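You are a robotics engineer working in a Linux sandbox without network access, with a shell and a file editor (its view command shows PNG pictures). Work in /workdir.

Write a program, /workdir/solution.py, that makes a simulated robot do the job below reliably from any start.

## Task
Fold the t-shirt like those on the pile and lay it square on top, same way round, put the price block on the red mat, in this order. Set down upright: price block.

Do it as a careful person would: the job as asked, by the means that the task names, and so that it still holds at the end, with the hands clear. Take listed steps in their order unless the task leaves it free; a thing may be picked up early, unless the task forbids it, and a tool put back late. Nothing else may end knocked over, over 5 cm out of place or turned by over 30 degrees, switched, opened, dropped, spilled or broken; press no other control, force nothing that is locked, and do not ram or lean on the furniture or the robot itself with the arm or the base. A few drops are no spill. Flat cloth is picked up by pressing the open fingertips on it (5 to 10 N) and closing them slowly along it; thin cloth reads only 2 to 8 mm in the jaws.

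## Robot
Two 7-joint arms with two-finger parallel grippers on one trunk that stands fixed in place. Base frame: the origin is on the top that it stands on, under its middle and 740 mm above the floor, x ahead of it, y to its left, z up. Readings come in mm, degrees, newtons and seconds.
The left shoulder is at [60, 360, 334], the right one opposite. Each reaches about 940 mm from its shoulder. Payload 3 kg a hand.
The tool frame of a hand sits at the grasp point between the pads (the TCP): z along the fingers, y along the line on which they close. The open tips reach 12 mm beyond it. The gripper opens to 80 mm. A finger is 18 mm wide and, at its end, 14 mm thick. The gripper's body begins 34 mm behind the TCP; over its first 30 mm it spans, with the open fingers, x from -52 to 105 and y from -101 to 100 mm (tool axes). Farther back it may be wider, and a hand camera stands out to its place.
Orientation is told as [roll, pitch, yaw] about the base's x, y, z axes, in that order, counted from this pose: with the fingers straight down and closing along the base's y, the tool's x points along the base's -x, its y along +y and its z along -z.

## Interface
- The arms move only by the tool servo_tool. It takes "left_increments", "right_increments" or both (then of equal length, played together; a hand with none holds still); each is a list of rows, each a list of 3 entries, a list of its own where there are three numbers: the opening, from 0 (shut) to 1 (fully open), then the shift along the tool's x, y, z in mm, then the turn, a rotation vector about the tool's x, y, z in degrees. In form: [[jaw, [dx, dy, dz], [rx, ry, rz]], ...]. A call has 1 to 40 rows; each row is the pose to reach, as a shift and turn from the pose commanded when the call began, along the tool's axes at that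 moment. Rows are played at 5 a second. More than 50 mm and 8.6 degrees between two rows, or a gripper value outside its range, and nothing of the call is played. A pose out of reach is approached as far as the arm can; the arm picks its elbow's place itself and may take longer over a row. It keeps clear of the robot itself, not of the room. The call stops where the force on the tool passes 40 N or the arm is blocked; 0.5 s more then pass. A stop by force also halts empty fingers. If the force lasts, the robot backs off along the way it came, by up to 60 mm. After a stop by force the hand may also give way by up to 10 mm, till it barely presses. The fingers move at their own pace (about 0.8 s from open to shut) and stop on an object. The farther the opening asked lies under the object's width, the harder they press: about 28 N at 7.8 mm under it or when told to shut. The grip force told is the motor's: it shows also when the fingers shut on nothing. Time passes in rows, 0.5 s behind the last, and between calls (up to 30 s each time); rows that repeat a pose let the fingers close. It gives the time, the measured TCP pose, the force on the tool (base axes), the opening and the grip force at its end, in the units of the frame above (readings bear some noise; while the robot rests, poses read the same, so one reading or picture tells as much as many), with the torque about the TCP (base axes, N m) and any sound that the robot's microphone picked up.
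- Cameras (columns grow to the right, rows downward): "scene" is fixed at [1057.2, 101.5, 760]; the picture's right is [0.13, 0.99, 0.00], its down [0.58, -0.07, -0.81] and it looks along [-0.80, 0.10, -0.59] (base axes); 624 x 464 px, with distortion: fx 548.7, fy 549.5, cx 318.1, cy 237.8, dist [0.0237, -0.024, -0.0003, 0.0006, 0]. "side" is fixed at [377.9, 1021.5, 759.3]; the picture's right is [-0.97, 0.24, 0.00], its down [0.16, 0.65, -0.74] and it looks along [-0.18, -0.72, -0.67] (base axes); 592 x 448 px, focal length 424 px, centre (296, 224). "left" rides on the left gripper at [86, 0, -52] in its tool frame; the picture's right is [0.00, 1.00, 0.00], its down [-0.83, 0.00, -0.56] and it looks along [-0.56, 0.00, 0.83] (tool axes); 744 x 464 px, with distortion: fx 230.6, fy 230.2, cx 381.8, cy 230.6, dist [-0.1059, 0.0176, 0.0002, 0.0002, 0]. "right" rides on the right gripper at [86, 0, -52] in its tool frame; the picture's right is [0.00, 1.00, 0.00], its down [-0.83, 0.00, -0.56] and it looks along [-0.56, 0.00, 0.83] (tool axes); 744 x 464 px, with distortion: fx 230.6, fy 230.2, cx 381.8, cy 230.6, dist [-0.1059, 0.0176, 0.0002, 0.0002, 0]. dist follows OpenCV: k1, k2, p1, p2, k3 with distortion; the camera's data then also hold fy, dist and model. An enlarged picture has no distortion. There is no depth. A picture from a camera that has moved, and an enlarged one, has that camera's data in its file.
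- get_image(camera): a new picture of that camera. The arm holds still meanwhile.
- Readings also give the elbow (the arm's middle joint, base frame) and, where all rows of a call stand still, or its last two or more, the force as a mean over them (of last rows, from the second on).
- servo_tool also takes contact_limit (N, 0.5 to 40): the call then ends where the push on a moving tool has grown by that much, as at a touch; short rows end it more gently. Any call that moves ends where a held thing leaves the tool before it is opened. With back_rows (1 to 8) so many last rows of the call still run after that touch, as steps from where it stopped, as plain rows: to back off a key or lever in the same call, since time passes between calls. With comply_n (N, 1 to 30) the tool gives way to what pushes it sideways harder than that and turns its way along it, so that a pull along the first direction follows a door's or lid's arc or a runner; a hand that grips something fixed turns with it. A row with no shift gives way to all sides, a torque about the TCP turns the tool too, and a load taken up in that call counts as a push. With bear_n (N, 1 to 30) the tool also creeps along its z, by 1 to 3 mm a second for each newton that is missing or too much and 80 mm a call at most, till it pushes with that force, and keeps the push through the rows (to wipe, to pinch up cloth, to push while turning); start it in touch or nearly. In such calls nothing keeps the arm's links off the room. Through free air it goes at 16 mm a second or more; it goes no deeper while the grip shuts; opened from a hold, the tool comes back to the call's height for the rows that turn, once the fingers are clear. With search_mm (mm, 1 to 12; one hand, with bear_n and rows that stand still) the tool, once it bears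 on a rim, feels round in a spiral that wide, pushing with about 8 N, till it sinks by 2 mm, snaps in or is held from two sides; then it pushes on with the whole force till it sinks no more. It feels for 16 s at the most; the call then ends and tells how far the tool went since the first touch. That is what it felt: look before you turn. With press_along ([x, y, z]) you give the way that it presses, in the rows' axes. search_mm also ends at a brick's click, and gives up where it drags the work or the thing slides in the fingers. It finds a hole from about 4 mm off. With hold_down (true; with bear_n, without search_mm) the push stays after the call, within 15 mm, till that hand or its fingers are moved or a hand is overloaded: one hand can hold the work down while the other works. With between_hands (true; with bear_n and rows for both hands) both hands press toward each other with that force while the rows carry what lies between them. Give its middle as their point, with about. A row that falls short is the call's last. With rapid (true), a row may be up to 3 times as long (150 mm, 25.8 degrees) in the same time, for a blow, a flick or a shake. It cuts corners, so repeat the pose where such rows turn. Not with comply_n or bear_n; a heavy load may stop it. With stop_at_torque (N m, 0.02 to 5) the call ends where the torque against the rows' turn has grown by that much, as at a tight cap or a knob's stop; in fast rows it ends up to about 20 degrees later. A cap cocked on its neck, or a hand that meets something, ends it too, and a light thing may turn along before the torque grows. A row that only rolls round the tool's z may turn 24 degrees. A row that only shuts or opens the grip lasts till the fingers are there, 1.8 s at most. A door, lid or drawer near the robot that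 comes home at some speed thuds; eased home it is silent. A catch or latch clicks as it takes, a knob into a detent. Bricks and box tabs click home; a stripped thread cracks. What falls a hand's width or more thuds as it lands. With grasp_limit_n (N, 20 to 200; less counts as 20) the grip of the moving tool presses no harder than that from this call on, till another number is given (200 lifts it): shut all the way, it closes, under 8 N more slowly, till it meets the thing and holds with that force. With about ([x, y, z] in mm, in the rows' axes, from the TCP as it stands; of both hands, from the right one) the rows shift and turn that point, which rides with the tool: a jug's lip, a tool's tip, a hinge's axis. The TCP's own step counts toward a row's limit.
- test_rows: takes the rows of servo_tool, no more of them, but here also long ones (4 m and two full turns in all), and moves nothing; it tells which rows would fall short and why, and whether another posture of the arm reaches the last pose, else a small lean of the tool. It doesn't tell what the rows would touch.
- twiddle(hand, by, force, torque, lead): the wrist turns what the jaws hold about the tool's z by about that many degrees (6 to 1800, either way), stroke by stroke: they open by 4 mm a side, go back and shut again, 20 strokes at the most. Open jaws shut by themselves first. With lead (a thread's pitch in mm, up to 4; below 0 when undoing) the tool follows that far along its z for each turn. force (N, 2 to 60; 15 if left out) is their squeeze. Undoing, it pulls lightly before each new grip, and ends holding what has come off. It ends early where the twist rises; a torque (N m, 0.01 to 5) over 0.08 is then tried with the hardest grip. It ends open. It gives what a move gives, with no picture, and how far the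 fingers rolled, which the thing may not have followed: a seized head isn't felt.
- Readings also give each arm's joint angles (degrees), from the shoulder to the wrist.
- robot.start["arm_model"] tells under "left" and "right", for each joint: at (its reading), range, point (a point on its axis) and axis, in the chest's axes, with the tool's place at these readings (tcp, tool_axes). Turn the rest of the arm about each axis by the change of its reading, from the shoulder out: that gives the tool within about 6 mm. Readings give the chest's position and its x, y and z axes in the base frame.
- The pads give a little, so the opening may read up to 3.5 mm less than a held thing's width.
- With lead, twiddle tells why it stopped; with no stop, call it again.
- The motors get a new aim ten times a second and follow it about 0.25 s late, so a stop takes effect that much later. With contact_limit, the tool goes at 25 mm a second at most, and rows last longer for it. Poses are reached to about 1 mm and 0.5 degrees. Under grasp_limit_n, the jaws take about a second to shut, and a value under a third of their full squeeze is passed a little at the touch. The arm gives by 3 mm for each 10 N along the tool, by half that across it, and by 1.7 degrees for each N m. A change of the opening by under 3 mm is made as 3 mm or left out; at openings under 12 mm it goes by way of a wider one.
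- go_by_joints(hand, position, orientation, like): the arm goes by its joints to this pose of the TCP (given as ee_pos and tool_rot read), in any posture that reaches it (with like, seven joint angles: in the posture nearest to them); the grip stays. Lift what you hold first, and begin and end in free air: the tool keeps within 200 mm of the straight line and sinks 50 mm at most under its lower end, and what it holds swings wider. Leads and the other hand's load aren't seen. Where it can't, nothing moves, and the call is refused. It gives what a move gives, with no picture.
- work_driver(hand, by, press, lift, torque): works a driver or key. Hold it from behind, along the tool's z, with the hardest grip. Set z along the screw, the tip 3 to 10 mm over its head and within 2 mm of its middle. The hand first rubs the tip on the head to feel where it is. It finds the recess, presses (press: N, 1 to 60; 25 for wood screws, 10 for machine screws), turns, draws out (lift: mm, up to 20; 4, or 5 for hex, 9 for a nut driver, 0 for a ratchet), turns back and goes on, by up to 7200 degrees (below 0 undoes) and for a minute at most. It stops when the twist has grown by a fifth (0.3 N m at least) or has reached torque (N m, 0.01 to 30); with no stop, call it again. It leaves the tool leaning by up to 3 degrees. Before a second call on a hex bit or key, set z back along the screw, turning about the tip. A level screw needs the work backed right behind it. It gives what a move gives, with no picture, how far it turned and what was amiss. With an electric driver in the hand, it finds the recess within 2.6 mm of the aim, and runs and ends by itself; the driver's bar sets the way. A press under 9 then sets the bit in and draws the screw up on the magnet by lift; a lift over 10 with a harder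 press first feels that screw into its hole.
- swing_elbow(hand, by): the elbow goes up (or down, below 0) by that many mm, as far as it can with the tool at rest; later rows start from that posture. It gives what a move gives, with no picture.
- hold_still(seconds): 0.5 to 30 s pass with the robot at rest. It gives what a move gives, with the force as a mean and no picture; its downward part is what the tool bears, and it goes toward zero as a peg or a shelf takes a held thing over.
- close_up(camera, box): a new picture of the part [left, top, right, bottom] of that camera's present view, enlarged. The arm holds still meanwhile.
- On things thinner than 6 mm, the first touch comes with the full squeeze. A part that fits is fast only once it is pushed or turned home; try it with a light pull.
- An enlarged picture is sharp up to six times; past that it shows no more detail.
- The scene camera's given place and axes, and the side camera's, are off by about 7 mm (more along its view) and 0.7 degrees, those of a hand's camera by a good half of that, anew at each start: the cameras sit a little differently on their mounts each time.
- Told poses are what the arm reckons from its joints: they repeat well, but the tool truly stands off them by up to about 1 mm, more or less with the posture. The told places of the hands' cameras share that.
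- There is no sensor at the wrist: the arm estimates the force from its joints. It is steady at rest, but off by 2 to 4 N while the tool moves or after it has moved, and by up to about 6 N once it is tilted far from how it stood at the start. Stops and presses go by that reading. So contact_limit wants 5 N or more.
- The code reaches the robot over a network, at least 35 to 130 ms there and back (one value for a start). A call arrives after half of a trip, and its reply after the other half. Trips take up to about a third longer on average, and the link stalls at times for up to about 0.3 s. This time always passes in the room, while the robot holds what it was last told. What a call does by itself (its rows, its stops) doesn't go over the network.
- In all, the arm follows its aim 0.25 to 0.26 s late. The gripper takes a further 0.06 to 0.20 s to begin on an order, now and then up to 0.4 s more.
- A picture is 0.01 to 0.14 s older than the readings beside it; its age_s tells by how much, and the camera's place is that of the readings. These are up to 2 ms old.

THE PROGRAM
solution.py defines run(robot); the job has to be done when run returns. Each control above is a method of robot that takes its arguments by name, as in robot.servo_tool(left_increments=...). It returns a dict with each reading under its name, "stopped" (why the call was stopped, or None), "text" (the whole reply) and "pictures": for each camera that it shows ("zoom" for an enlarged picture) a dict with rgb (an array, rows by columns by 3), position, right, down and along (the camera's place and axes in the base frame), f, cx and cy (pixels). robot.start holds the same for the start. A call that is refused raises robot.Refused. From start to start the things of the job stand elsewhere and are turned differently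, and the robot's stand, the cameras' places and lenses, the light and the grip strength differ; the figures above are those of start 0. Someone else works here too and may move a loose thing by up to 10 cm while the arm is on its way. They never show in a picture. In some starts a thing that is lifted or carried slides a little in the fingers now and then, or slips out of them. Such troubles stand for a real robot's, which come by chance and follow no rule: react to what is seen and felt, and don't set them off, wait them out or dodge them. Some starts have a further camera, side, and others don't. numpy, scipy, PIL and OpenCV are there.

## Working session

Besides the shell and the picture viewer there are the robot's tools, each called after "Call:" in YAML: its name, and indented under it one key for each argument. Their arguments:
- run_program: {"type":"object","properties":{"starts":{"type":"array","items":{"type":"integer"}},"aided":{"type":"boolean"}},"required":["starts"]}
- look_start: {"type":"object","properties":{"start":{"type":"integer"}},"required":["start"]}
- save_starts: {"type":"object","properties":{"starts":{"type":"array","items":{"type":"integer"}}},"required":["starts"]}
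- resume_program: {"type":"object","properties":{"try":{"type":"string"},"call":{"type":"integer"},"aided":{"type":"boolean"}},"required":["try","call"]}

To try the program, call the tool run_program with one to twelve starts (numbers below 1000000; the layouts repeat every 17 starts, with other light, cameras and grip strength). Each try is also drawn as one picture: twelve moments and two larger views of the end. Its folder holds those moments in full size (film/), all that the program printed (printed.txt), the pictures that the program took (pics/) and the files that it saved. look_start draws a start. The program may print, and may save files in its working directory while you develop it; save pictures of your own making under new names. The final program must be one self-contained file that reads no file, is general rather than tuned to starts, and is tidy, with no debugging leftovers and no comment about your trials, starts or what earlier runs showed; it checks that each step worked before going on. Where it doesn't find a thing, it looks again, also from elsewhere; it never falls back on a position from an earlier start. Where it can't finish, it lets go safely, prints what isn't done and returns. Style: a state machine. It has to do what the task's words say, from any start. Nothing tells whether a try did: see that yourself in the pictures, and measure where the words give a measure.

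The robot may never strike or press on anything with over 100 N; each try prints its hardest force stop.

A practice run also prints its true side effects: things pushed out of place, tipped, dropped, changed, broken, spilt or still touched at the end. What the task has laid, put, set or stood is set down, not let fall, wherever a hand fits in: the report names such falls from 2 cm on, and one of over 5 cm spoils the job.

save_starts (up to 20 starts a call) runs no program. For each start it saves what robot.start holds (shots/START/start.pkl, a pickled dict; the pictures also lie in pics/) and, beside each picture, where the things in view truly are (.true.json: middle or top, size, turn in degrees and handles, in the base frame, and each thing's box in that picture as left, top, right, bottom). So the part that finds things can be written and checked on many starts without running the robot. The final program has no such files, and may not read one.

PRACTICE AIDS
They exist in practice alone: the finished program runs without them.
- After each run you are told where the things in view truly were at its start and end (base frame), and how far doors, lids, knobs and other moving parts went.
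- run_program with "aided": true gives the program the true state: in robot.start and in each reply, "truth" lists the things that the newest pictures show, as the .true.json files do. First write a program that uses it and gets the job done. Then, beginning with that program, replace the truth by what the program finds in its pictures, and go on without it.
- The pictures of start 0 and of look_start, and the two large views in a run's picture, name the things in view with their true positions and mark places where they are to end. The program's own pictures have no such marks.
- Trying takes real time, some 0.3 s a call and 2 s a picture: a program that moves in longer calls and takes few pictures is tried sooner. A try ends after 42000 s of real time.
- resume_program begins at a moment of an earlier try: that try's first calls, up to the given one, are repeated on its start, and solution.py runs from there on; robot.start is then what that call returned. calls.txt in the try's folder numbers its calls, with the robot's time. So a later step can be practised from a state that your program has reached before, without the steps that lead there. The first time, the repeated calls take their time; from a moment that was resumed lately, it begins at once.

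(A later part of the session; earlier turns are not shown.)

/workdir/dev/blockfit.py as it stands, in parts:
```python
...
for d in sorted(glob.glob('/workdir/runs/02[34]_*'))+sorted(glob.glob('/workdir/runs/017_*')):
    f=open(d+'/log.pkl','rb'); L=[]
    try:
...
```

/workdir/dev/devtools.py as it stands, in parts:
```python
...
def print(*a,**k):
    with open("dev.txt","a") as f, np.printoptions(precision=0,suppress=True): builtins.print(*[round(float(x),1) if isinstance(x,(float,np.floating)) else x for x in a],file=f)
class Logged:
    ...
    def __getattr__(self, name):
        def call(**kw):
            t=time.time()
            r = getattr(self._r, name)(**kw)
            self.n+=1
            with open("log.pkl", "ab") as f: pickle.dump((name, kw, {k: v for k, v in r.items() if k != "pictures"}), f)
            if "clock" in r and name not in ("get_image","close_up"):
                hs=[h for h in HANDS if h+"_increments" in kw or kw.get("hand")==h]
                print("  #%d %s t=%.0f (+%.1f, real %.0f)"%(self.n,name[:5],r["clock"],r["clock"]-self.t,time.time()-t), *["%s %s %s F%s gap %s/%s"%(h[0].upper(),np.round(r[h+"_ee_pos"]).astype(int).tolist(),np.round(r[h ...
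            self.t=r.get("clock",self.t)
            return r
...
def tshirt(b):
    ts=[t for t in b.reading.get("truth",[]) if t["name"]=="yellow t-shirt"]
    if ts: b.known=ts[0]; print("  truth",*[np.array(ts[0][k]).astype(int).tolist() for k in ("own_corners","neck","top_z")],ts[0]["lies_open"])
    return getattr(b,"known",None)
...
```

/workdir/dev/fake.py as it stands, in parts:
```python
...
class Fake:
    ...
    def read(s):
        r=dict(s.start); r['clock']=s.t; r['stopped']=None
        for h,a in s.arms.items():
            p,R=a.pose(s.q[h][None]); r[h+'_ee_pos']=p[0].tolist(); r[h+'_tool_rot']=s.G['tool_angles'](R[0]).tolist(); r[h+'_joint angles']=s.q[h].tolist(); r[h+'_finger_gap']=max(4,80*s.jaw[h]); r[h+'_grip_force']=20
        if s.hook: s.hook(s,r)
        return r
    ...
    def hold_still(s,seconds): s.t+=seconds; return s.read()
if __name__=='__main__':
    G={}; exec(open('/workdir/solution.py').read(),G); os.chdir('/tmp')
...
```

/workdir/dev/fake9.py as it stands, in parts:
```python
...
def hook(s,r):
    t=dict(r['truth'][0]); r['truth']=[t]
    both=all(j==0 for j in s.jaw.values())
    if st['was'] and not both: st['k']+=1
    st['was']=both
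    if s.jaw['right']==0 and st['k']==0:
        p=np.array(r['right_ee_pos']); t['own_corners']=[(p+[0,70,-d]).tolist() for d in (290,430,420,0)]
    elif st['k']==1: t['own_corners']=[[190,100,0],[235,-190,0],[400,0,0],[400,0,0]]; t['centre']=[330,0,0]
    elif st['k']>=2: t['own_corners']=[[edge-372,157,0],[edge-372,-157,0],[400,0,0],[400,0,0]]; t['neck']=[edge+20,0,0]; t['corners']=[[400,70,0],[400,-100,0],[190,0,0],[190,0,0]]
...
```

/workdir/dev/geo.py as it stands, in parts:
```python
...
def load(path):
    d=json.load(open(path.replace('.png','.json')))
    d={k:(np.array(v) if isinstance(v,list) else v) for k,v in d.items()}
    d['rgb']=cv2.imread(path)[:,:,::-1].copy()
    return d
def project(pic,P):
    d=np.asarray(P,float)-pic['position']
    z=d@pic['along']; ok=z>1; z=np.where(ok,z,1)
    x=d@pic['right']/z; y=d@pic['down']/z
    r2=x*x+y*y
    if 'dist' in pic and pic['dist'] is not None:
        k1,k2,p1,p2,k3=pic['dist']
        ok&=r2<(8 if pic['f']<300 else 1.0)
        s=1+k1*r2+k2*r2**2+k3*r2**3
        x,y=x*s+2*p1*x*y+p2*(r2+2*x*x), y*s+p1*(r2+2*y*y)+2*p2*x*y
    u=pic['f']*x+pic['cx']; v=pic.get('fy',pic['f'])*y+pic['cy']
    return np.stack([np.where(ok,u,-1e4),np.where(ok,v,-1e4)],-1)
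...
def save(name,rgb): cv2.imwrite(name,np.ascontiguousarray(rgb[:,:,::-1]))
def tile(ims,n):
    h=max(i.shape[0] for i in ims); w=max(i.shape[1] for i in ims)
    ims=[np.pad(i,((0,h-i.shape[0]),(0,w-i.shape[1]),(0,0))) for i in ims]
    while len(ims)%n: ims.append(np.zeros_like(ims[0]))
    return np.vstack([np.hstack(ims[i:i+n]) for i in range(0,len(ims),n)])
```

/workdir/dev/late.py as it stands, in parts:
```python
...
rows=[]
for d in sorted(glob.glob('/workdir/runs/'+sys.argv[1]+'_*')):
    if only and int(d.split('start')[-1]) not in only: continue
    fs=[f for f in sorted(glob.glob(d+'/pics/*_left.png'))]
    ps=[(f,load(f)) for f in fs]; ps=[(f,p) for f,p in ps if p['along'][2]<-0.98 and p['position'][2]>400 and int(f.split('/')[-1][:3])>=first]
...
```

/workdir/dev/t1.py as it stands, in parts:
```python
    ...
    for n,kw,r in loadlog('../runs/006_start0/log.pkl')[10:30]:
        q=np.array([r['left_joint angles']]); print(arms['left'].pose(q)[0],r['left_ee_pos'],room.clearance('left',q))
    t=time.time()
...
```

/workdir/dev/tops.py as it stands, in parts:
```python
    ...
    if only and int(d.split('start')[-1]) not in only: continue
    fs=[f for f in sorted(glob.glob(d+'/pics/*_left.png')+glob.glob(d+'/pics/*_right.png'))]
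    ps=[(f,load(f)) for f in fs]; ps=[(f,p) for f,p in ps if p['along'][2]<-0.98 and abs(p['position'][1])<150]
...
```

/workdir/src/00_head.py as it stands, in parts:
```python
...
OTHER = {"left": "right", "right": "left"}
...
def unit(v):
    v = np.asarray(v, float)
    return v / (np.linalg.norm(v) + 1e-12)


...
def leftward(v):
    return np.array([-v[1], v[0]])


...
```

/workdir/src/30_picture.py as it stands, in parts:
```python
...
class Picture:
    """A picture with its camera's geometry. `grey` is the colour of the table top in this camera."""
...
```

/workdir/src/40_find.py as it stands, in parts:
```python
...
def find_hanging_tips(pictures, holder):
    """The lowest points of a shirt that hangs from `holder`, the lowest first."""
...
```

View /tmp/s.png

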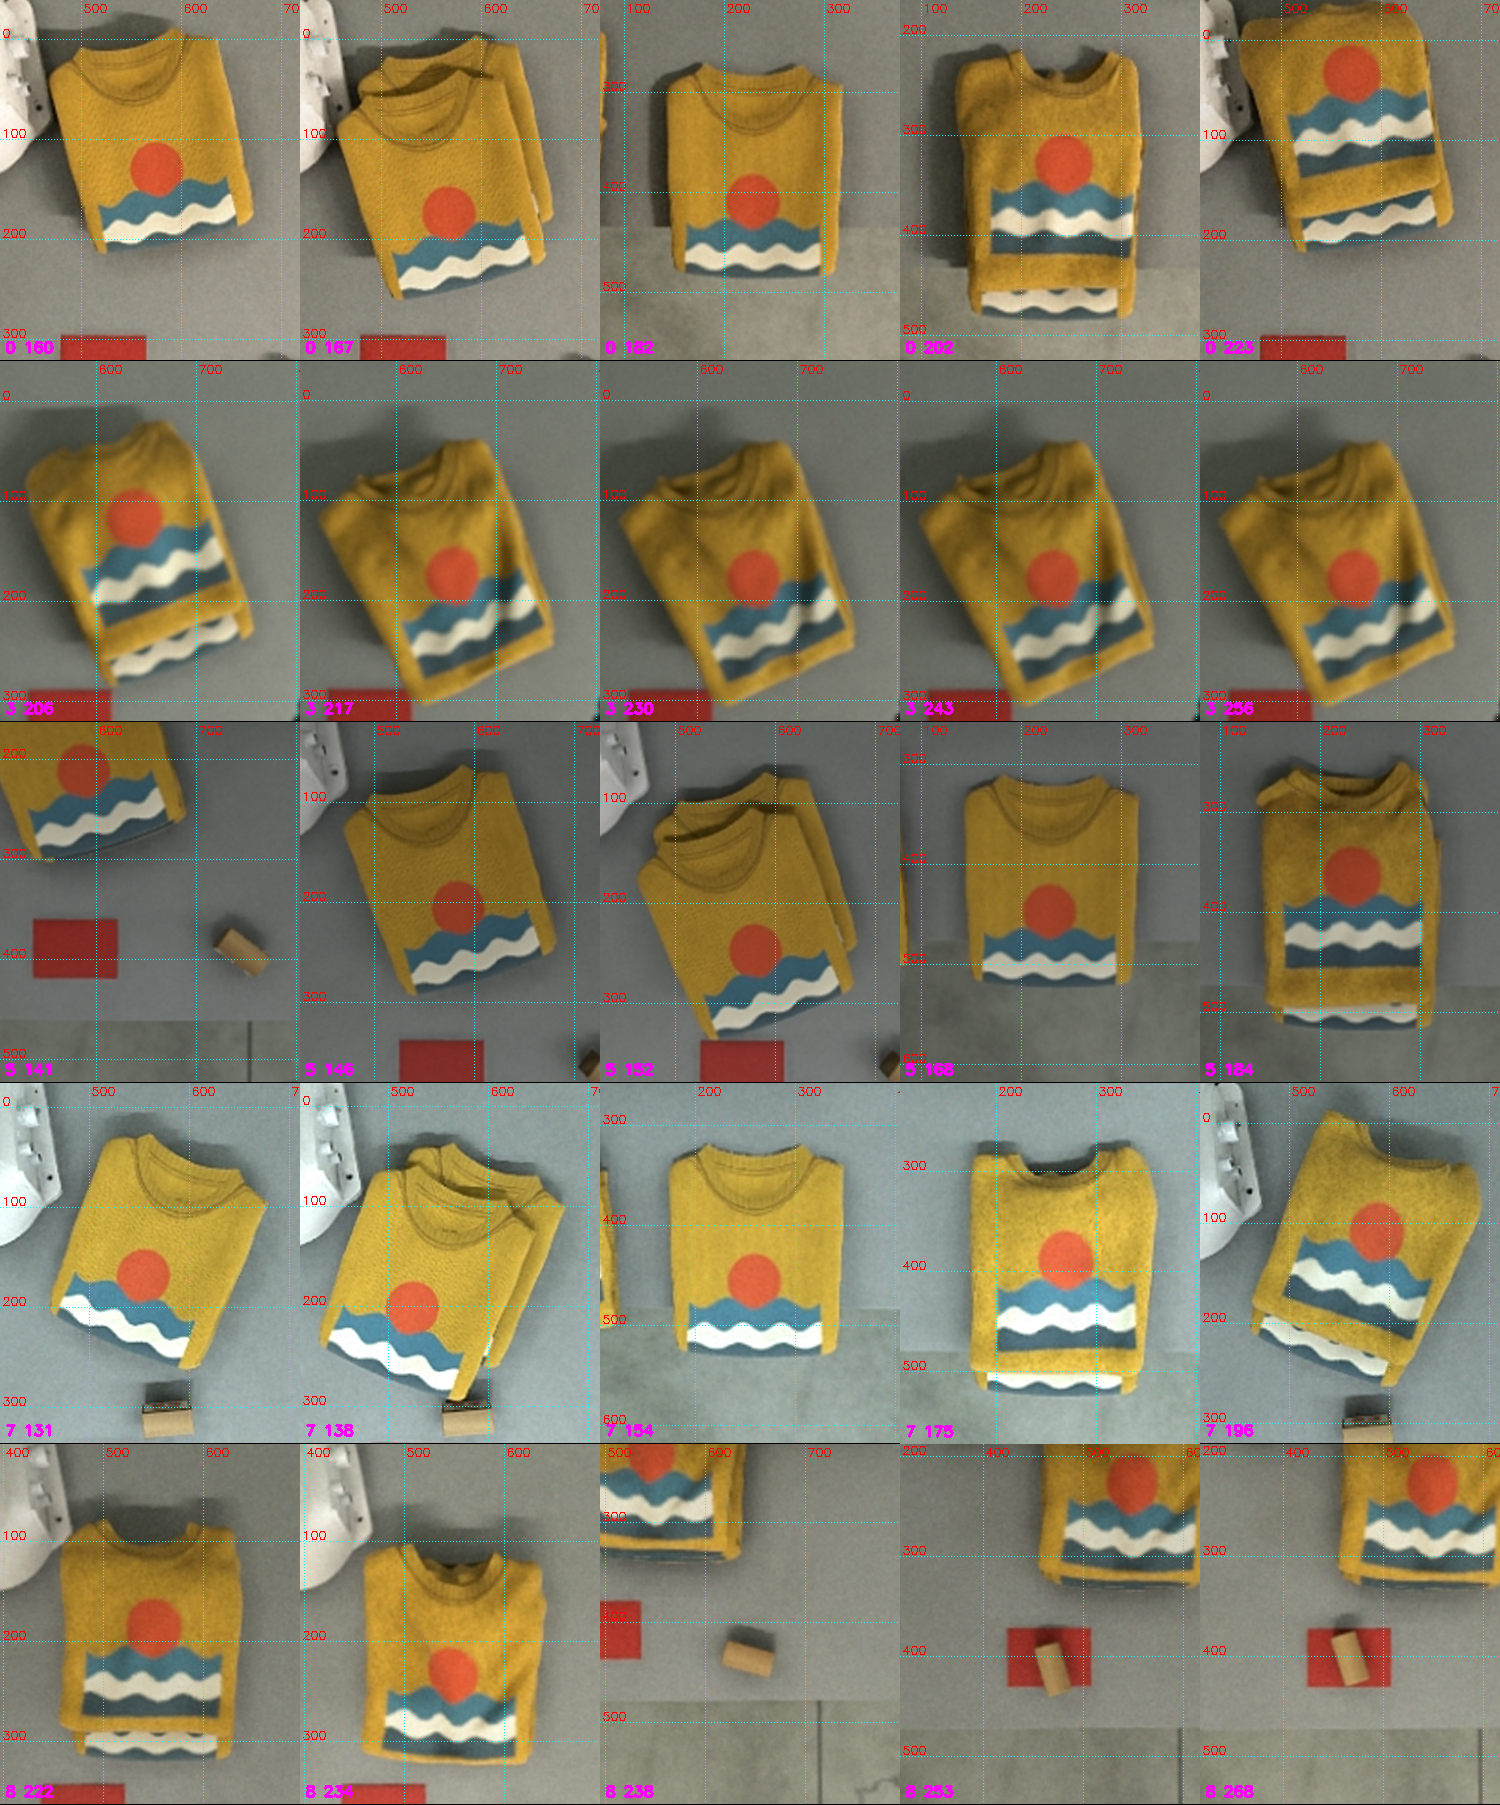

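```bash
cd /workdir/dev && cat > spreads.py <<'EOF'
"""spreads.py RUN...: scene pictures taken while both hands hold the shirt out, rectified onto the plane x=340"""
import sys,glob,os
from geo import *
def calls(d):
    out=[]
    with open(d+'/log.pkl','rb') as f:
        while True:
            try: out.append(pickle.load(f))
            except EOFError: return out
def cases(runs):
    for run in runs:
        for d in sorted(glob.glob('/workdir/runs/'+run+'_*')):
            if not os.path.exists(d+'/log.pkl'): continue
            scenes=[f for f in sorted(glob.glob(d+'/pics/*_scene.png')) if not f.endswith('000_scene.png')]
            cs=[c for c in calls(d) if c[0]=='get_image' and c[1]['camera']=='scene']
            clocks={}
            for f in scenes:
                j=json.load(open(f.replace('.png','.json'))); 
            last=-10
            if len(scenes)!=len(cs): print(d,len(scenes),len(cs)); continue
            for f,c in zip(scenes,cs):
                r=c[2]; L,R=np.array(r['left_ee_pos']),np.array(r['right_ee_pos'])
                if r['left_finger_gap']<30 and r['right_finger_gap']<30 and min(L[2],R[2])>400 and L[1]-R[1]>280 and r['clock']-last>3:
                    last=r['clock']; t=[t for t in r.get('truth',[]) if t['name']=='yellow t-shirt']
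                    yield d,f,L,R,t[0] if t else None
if __name__=='__main__':
    ims=[]
    for d,f,L,R,t in cases(sys.argv[1:]):
        p=load(f); m=(L+R)/2
        Z,Y=np.meshgrid(np.arange(m[2]+60,-20,-2.0),np.arange(m[1]-250,m[1]+250,2.0),indexing='ij')
        uv=project(p,np.stack([np.full_like(Y,m[0]),Y,Z],-1)).astype(np.float32)
        im=cv2.remap(p['rgb'],uv[...,0],uv[...,1],cv2.INTER_CUBIC)
        for z in (100,200,300,400): im[30+z//2,::4]=(0,255,255)
        s=d.split('/')[-1].replace('_start',' ')
        if t:
            c=np.array(t['own_corners']); s+=' '+'/'.join(("h0","h1","s2","s3")[np.linalg.norm(c-h,axis=1).argmin()] for h in (R,L))
        cv2.putText(im,s,(3,14),0,0.45,(255,0,255),1); ims.append(im); print(s,p['position'].round())
    save('/tmp/s.png',tile(ims,6))
EOF
python3 spreads.py 031 017
```

```text
Traceback (most recent call last):
  File "/workdir/dev/spreads.py", line 28, in <module>
    for d,f,L,R,t in cases(sys.argv[1:]):
                     ~~~~~^^^^^^^^^^^^^^
  File "/workdir/dev/spreads.py", line 22, in cases
    r=c[2]; L,R=np.array(r['left_ee_pos']),np.array(r['right_ee_pos'])
                         ~^^^^^^^^^^^^^^^
KeyError: 'left_ee_pos'
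```

View /tmp/s.png

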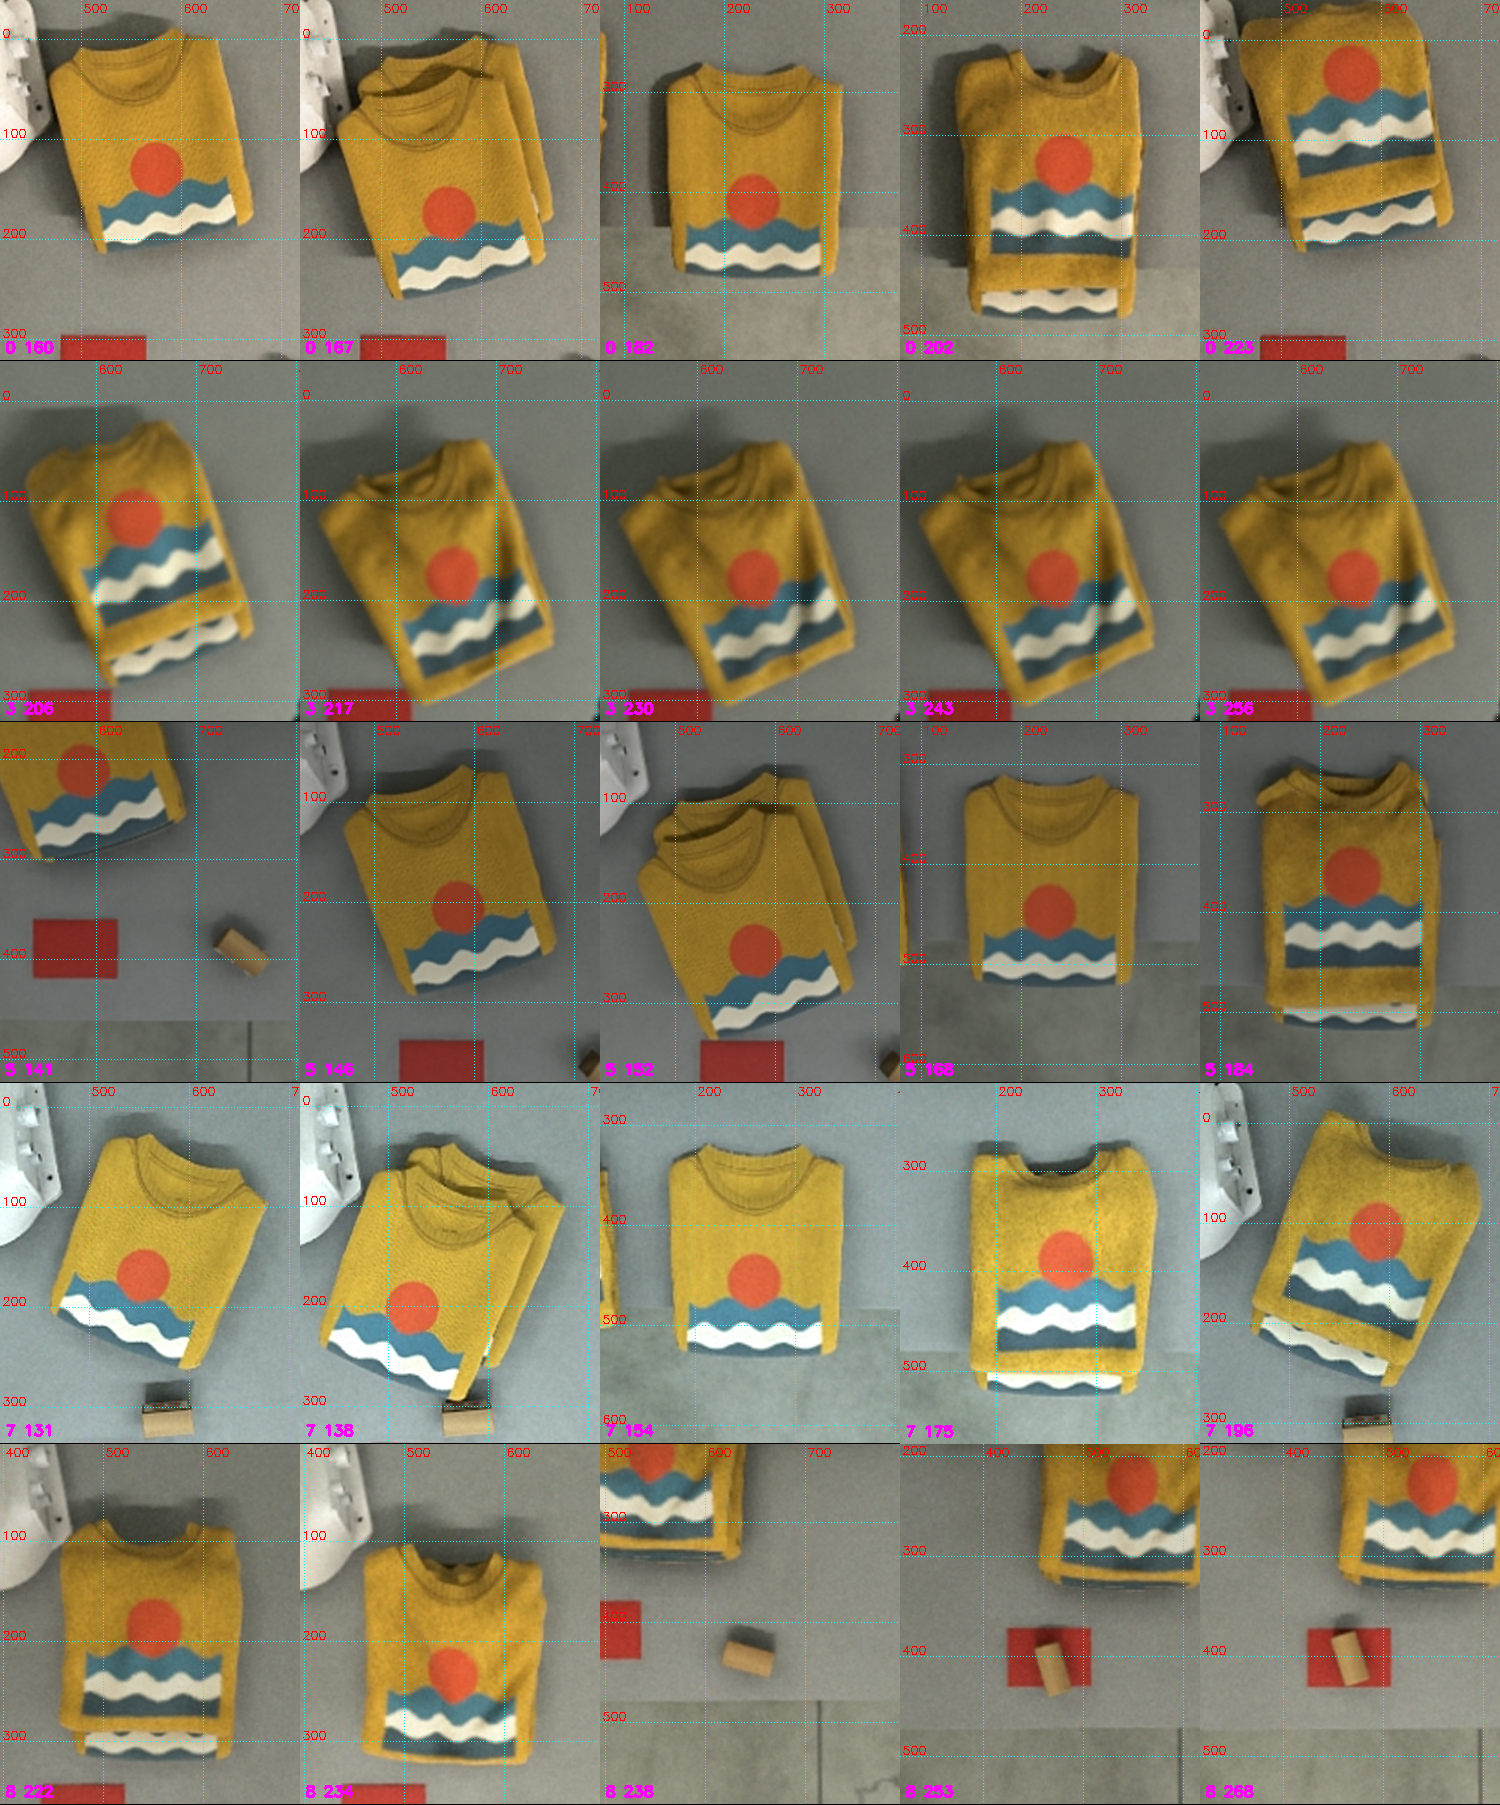

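```bash
cd /workdir/dev && python3 - <<'EOF'
s=open('spreads.py').read()
s=s.replace("""    out=[]
    with""","""    out=[]; state={}
    with""").replace("try: out.append(pickle.load(f))","try: c=pickle.load(f); state={**state,**c[2]}; out.append((c[0],c[1],state))")
open('spreads.py','w').write(s)
EOF
rm /tmp/s.png; python3 spreads.py 031 017 | tr '\n' ';'
```

```text
031 0 s3/s2 [1057.  102.  760.];031 1 s3/h1 [872. 943. 735.];031 1 h0/s2 [872. 943. 735.];031 1 h0/s2 [872. 943. 735.];031 1 h0/s2 [872. 943. 735.];031 2 s3/h1 [ 810. 1025.  680.];031 2 h0/s2 [ 810. 1025.  680.];031 3 s3/s2 [1030. -116.  751.];031 4 s3/s2 [ 658. 1008.  812.];031 4 s3/s2 [ 658. 1008.  812.];031 5 s3/s2 [ 802. -252.  925.];031 7 s3/s2 [1223.  105. 1112.];031 8 s3/s2 [1070. -281.  684.];Traceback (most recent call last):
  File "/workdir/dev/spreads.py", line 28, in <module>
    for d,f,L,R,t in cases(sys.argv[1:]):
                     ~~~~~^^^^^^^^^^^^^^
  File "/workdir/dev/spreads.py", line 22, in cases
    r=c[2]; L,R=np.array(r['left_ee_pos']),np.array(r['right_ee_pos'])
                         ~^^^^^^^^^^^^^^^
KeyError: 'left_ee_pos'
```

```bash
cd /workdir/dev && sed -i "s/r=c\[2\]; L,R=/r=c[2]\n                if 'left_ee_pos' not in r: continue\n                L,R=/" spreads.py && python3 spreads.py 031 017 | wc -l
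```

```text
21
```

View /tmp/s.png

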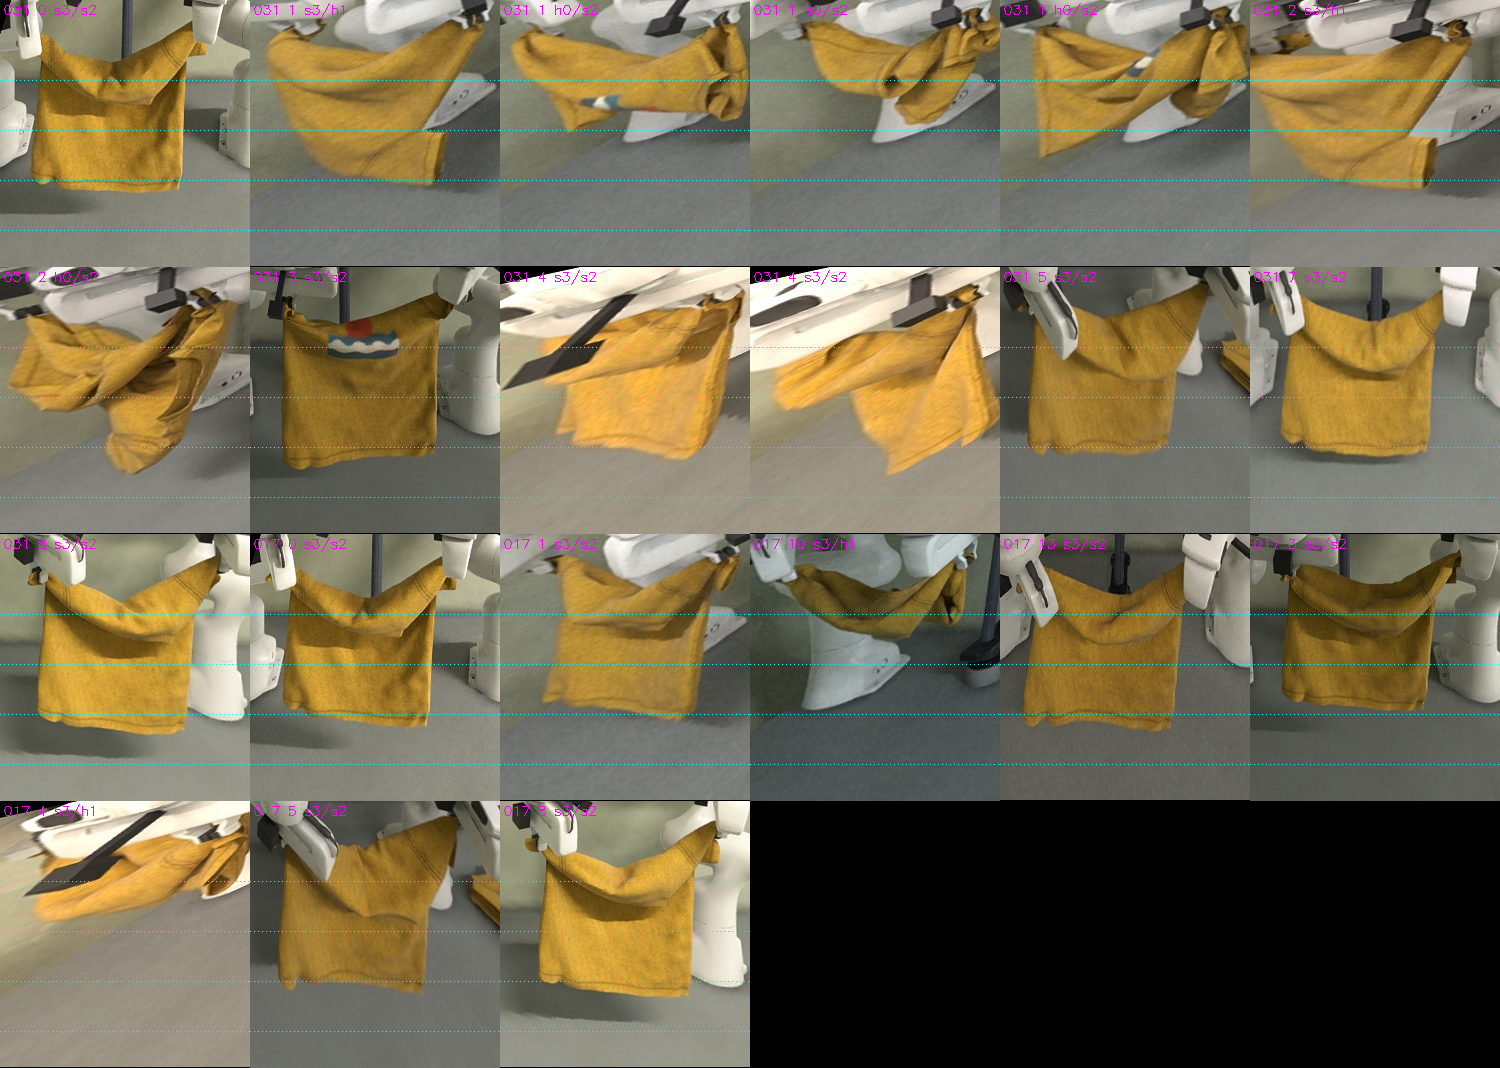

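```bash
cd /workdir/dev && cat > hangs.py <<'EOF'
import sys,glob,os
from geo import *
from spreads import calls
def hangs(runs):
    """groups of three side views of a hanging shirt"""
    for run in runs:
        for d in sorted(glob.glob('/workdir/runs/'+run+'_*')):
            if not os.path.exists(d+'/log.pkl'): continue
            files={}
            for f in sorted(glob.glob(d+'/pics/*_left.png')+glob.glob(d+'/pics/*_right.png')):
                j=json.load(open(f.replace('.png','.json'))); files.setdefault(f.split('_')[-1][:-4],[]).append((f,np.array(j['position'])))
            group=[]
            for n,(name,kw,r) in enumerate(calls(d)):
                if name!='get_image' or kw['camera'] not in('left','right') or 'left_ee_pos' not in r: continue
                hand=kw['camera']; other='right' if hand=='left' else 'left'
                if r[other+'_ee_pos'][2]<600 or r[other+'_finger_gap']>30: group=[]; continue
                group.append((n,hand,r))
                if len(group)==3: yield d,hand,group; group=[]
if __name__=='__main__':
    seen=set()
    for d,hand,g in hangs(sys.argv[1:]):
        r=g[0][2]; other='right' if hand=='left' else 'left'
        t=[t for t in r.get('truth',[]) if t['name']=='yellow t-shirt']
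        if not t or d in seen: continue
        seen.add(d); t=t[0]; H=np.array(r[other+'_ee_pos']); c=np.array(t['own_corners']+[t['neck']])-H; yaw=r[other+'_tool_rot'][2]
        print(d.split('/')[-1].replace('_start',' ').ljust(7),'yaw%4d'%yaw,*['%s r%3d b%4d z%4d |'%(n,np.hypot(*p[:2]),(np.degrees(np.arctan2(p[1],p[0]))-yaw+180)%360-180,p[2]) for n,p in zip(("h0","h1","s2","s3","nk"),c) if n!='s3'])
EOF
python3 hangs.py 031 017 016 015; cat ../runs/031_start0/pics/040_left.json; ls ../runs/031_start0/pics | sed -n 60,110p | grep png | tr '\n' ' '; sed -n 25,45p ../runs/031_start0/calls.txt | cut -c1-150
```

```text
031 0   yaw 139 h0 r 46 b -25 z-261 | h1 r 76 b-156 z-419 | s2 r 73 b 166 z-420 | nk r 47 b  85 z-207 |
031 1   yaw 136 h0 r 53 b  -8 z-258 | h1 r 88 b-150 z-413 | s2 r 88 b 162 z-411 | nk r 45 b  88 z-202 |
031 2   yaw  84 h0 r 52 b  54 z-272 | h1 r 80 b-114 z-427 | s2 r 67 b 178 z-412 | nk r 53 b 109 z-197 |
031 3   yaw 172 h0 r 99 b-139 z-249 | h1 r 73 b 124 z-416 | s2 r 17 b 168 z-432 | nk r 22 b -16 z-228 |
031 4   yaw  -7 h0 r 55 b 124 z-247 | h1 r 95 b   0 z-407 | s2 r 47 b -25 z-419 | nk r 51 b -93 z-213 |
031 5   yaw 148 h0 r 44 b -16 z-262 | h1 r 80 b-150 z-419 | s2 r 76 b 171 z-420 | nk r 51 b  92 z-208 |
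031 7   yaw 155 h0 r 39 b -24 z-262 | h1 r 79 b-157 z-417 | s2 r 72 b 166 z-418 | nk r 51 b  84 z-206 |
031 8   yaw 144 h0 r 41 b -16 z-261 | h1 r 85 b-153 z-416 | s2 r 70 b 170 z-416 | nk r 54 b  97 z-206 |
017 0   yaw 140 h0 r 37 b -11 z-262 | h1 r 81 b-153 z-416 | s2 r 77 b 162 z-416 | nk r 37 b  82 z-206 |
017 1   yaw 136 h0 r 56 b -20 z-258 | h1 r 87 b-149 z-413 | s2 r 81 b 164 z-411 | nk r 46 b  84 z-201 |
017 10  yaw 150 h0 r 75 b -99 z-255 | h1 r 74 b 174 z-419 | s2 r 60 b 138 z-435 | nk r 17 b  32 z-226 |
017 13  yaw 151 h0 r 37 b -34 z-254 | h1 r 88 b-171 z-411 | s2 r 71 b 143 z-422 | nk r 16 b  68 z-217 |
017 3   yaw 172 h0 r 44 b -57 z-254 | h1 r104 b-177 z-410 | s2 r 62 b 104 z-423 | nk r 27 b -42 z-215 |
017 4   yaw  -6 h0 r 74 b  94 z-243 | h1 r 87 b  -7 z-408 | s2 r 52 b -29 z-420 | nk r 34 b-101 z-216 |
017 5   yaw 150 h0 r 40 b -11 z-271 | h1 r 94 b-144 z-425 | s2 r 67 b 154 z-416 | nk r 38 b  69 z-202 |
017 8   yaw 145 h0 r 49 b  -5 z-256 | h1 r 77 b-142 z-413 | s2 r 78 b-179 z-418 | nk r 40 b 102 z-210 |
016 0   yaw 149 h0 r 46 b -31 z-260 | h1 r 84 b-164 z-417 | s2 r 68 b 144 z-419 | nk r 18 b  44 z-214 |
016 1   yaw 138 h0 r 44 b -19 z-258 | h1 r 90 b-150 z-412 | s2 r 75 b 134 z-412 | nk r 26 b  16 z-202 |
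016 10  yaw 155 h0 r 41 b   4 z-258 | h1 r 95 b-148 z-417 | s2 r 72 b 136 z-430 | nk r 16 b  60 z-223 |
016 13  yaw 150 h0 r 30 b   0 z-257 | h1 r 91 b-159 z-414 | s2 r 77 b 147 z-425 | nk r 19 b  90 z-221 |
016 5   yaw 154 h0 r 60 b -60 z-254 | h1 r 71 b-159 z-418 | s2 r 76 b 172 z-429 | nk r 39 b 103 z-220 |
016 6   yaw 122 h0 r 41 b   8 z-266 | h1 r 92 b-130 z-417 | s2 r 76 b 151 z-415 | nk r 43 b  50 z-199 |
016 8   yaw 143 h0 r 43 b -15 z-257 | h1 r 83 b-152 z-415 | s2 r 77 b 164 z-418 | nk r 31 b  91 z-212 |
{"position": [491.2, 145.8, 200.8], "right": [0.9521, -0.3056, 0.0027], "down": [0.0978, 0.3131, 0.9447], "along": [-0.2896, -0.8992, 0.3281], "f": 230.6, "cx": 381.8, "cy": 230.6, "fy": 230.2, "dist": [-0.1059, 0.0176, 0.0002, 0.0002, 0], "model": "radial", "age_s": 0.117}136_left.png 138_left.png 140_left.png 144_left.png 154_left.png 156_left.png 158_left.png 160_left.png 167_left.png 172_scene.png 173_side.png 175_scene.png 176_side.png 178_scene.png 179_side.png 182_left.png 193_scene.png 194_side.png 196_scene.png 197_side.png 202_left.png 203_scene.png 204_side.png 209_scene.png 210_side.png 212_scene.png 25 45.2 s servo_tool
26 46.8 s servo_tool
27 50.8 s servo_tool
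28 54.7 s go_by_joints
29 54.8 s get_image
30 56.0 s servo_tool
31 56.0 s get_image
32 58.1 s servo_tool
33 58.1 s get_image
34 62.3 s servo_tool
35 62.3 s get_image
36 63.7 s servo_tool
37 63.7 s get_image
38 65.6 s servo_tool
39 65.7 s get_image
40 68.9 s servo_tool
41 71.1 s servo_tool
42 73.9 s servo_tool
43 74.0 s get_image
44 74.0 s get_image
45 74.1 s get_image
```

```bash
cd /workdir/dev && cat > lib2.py <<'EOF'
import glob
src="".join(open(f).read() for f in sorted(glob.glob('/workdir/src/[0-8]*.py')))
exec(src)
def explain(*a): pass
EOF
cat > tiprule.py <<'EOF'
from lib2 import *
import sys,os,json,pickle
from geo import load
from spreads import calls
from hangs import hangs
cache='/tmp/tips.pkl'; data=pickle.load(open(cache,'rb')) if os.path.exists(cache) else {}
for d,hand,g in hangs(sys.argv[1:]):
    key=(d,g[0][0])
    if key not in data:
        cs=calls(d); idx=[n for n,c in enumerate(cs) if c[0]=='get_image' and c[1]['camera']==hand]
        fs=[f for f in sorted(glob.glob(d+'/pics/*_%s.png'%hand)) if '/000_' not in f]
        if len(fs)!=len(idx): print('skip',d,len(fs),len(idx)); continue
        grey=Picture(load(fs[0])).grey
        pics=[Picture(load(fs[idx.index(n)]),grey) for n,_,_ in g]
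        r=g[1][2]; other=OTHER[hand]; H=np.array(r[other+'_ee_pos'])
        t=[t for t in r.get('truth',[]) if t['name']=='yellow t-shirt']
        if not t: continue
        data[key]=(H,find_hanging_tips(pics,H),np.array(t[0]['own_corners']))
pickle.dump(data,open(cache,'wb'))
for (d,n),(H,tips,c) in data.items():
    if not tips: print(d,n,'none'); continue
    held=np.linalg.norm(c-H,axis=1).argmin()
    if held<2: continue
    rel=np.array(tips)[:,:2]-H[:2]; u=unit(rel.mean(0)); score=rel@(u+leftward(u))
    out=[]
    for i in np.argsort(score):
        dist=np.linalg.norm(c-tips[i],axis=1); out.append('%s(%d) s%d z%d'%(("h0","h1","s2","s3")[dist.argmin()],dist.min(),score[i],tips[i][2]-H[2]))
    print(d.split('/')[-1].replace('_start',' ').ljust(7),n,'OK ' if out[0][0]=='s' else 'BAD',' | '.join(out))
EOF
python3 tiprule.py 031 017 016
```

```text
031 0   28 OK  s2(20) s42 z-421 | h1(19) s85 z-418
031 0   34 OK  s2(20) s57 z-430 | h1(10) s89 z-427
031 1   28 OK  s2(13) s35 z-409 | h1(18) s99 z-412
031 1   34 OK  s2(13) s33 z-412 | h1(3) s117 z-418
031 1   60 BAD h0(82) s52 z-340 | h0(7) s97 z-409 | h0(12) s97 z-409
031 1   66 BAD h0(14) s58 z-421
031 2   28 OK  s2(10) s-13 z-415 | h1(12) s83 z-427 | h1(40) s87 z-427
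031 2   34 OK  s2(14) s15 z-406 | s2(23) s32 z-406 | h1(5) s104 z-430
031 2   73 BAD h0(34) s67 z-415
031 2   79 BAD h0(150) s-30 z-361 | h0(51) s107 z-427
031 3   28 OK  s2(11) s19 z-436 | h1(12) s45 z-418
031 4   28 OK  s2(21) s11 z-418 | h1(64) s103 z-421
031 4   34 OK  s2(5) s34 z-427 | h1(45) s87 z-418 | h1(13) s104 z-412
031 4   109 BAD h1(12) s107 z-391
031 4   141 OK  s2(16) s-34 z-508 | h1(8) s13 z-514 | s2(108) s130 z-490
031 4   147 OK  s2(8) s-13 z-505 | h1(7) s43 z-514 | h1(22) s64 z-514 | s2(75) s96 z-481
031 5   28 OK  s2(23) s45 z-421 | h1(11) s90 z-421
031 5   34 OK  s2(26) s55 z-430 | h1(4) s85 z-427
031 7   28 OK  s2(15) s39 z-418 | h1(12) s94 z-418
031 7   34 OK  s2(26) s50 z-424 | h1(11) s82 z-421
031 8   30 OK  s2(18) s16 z-412 | h1(31) s96 z-415
031 8   36 OK  s2(13) s51 z-415 | h1(22) s84 z-415
017 0   26 OK  s2(10) s37 z-415 | h1(16) s97 z-412
017 0   32 OK  s2(17) s54 z-424 | h1(7) s93 z-421
017 1   24 OK  s2(14) s35 z-409 | h1(17) s96 z-412
017 1   30 OK  s2(30) s58 z-415 | h1(21) s88 z-415
017 10  26 OK  s2(6) s28 z-436 | h1(35) s65 z-421
017 10  32 OK  s2(12) s33 z-439
017 13  24 OK  s2(15) s29 z-424 | h1(31) s99 z-412
017 13  30 OK  s2(12) s48 z-427 | h1(11) s96 z-415
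017 3   24 OK  s2(6) s-32 z-430 | h1(53) s122 z-421
017 3   30 OK  s2(15) s12 z-433 | h1(20) s130 z-421
017 4   26 OK  s2(12) s3 z-421 | h1(62) s100 z-421
017 4   32 OK  s2(6) s30 z-433 | h1(20) s68 z-421
017 5   24 OK  s2(16) s5 z-418 | h1(14) s120 z-430
017 5   30 OK  s2(14) s8 z-424 | h1(8) s112 z-433
017 8   24 OK  s2(13) s46 z-412 | h1(5) s88 z-409
017 8   30 OK  s2(17) s54 z-424 | h1(9) s93 z-415
016 0   32 OK  s2(10) s24 z-421 | h1(23) s100 z-418
016 0   38 OK  s2(18) s37 z-424 | h1(7) s108 z-421
016 1   30 OK  s2(8) s-26 z-412 | h1(16) s97 z-412 | h1(38) s102 z-415
016 1   36 OK  s2(8) s27 z-418 | h1(17) s108 z-415
016 10  32 OK  s2(13) s7 z-433 | h1(14) s124 z-421
016 10  38 OK  s2(12) s-7 z-433 | h1(19) s99 z-421 | h1(6) s115 z-421
016 13  30 OK  s2(15) s29 z-424 | h1(22) s111 z-415
016 13  36 OK  s2(11) s34 z-427 | h1(13) s103 z-418
016 5   30 OK  s2(15) s61 z-433
016 5   36 OK  s2(10) s59 z-439
016 6   32 OK  s2(13) s-23 z-421 | h1(8) s104 z-421 | h1(31) s114 z-424
016 6   38 OK  s2(28) s36 z-421 | s2(19) s36 z-421 | h1(16) s116 z-427
016 8   30 OK  s2(11) s27 z-415 | h1(11) s80 z-409 | h1(23) s101 z-409
016 8   36 OK  s2(21) s59 z-421 | h1(13) s94 z-415
```

```bash
cd /workdir && ls runs/031_start8/film | tr '\n' ' '; python3 - <<'EOF'
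from PIL import Image
ims=[Image.open('/workdir/runs/031_start%d/film.png'%s) for s in (3,8)]
print(ims[0].size)
w,h=ims[0].size
out=Image.new('RGB',(w,2*(h//2)))
for i,im in enumerate(ims): out.paste(im.crop((0,h-h//2,w,h)),(0,i*(h//2)))
out.save('/tmp/s.png')
EOF
```

```text
00_0s.png 01_37s.png 02_66s.png 03_100s.png 04_134s.png 05_200s.png 06_230s.png 07_307s.png 08_340s.png 09_385s.png 10_429s.png 11_462s.png (1280, 1000)
```

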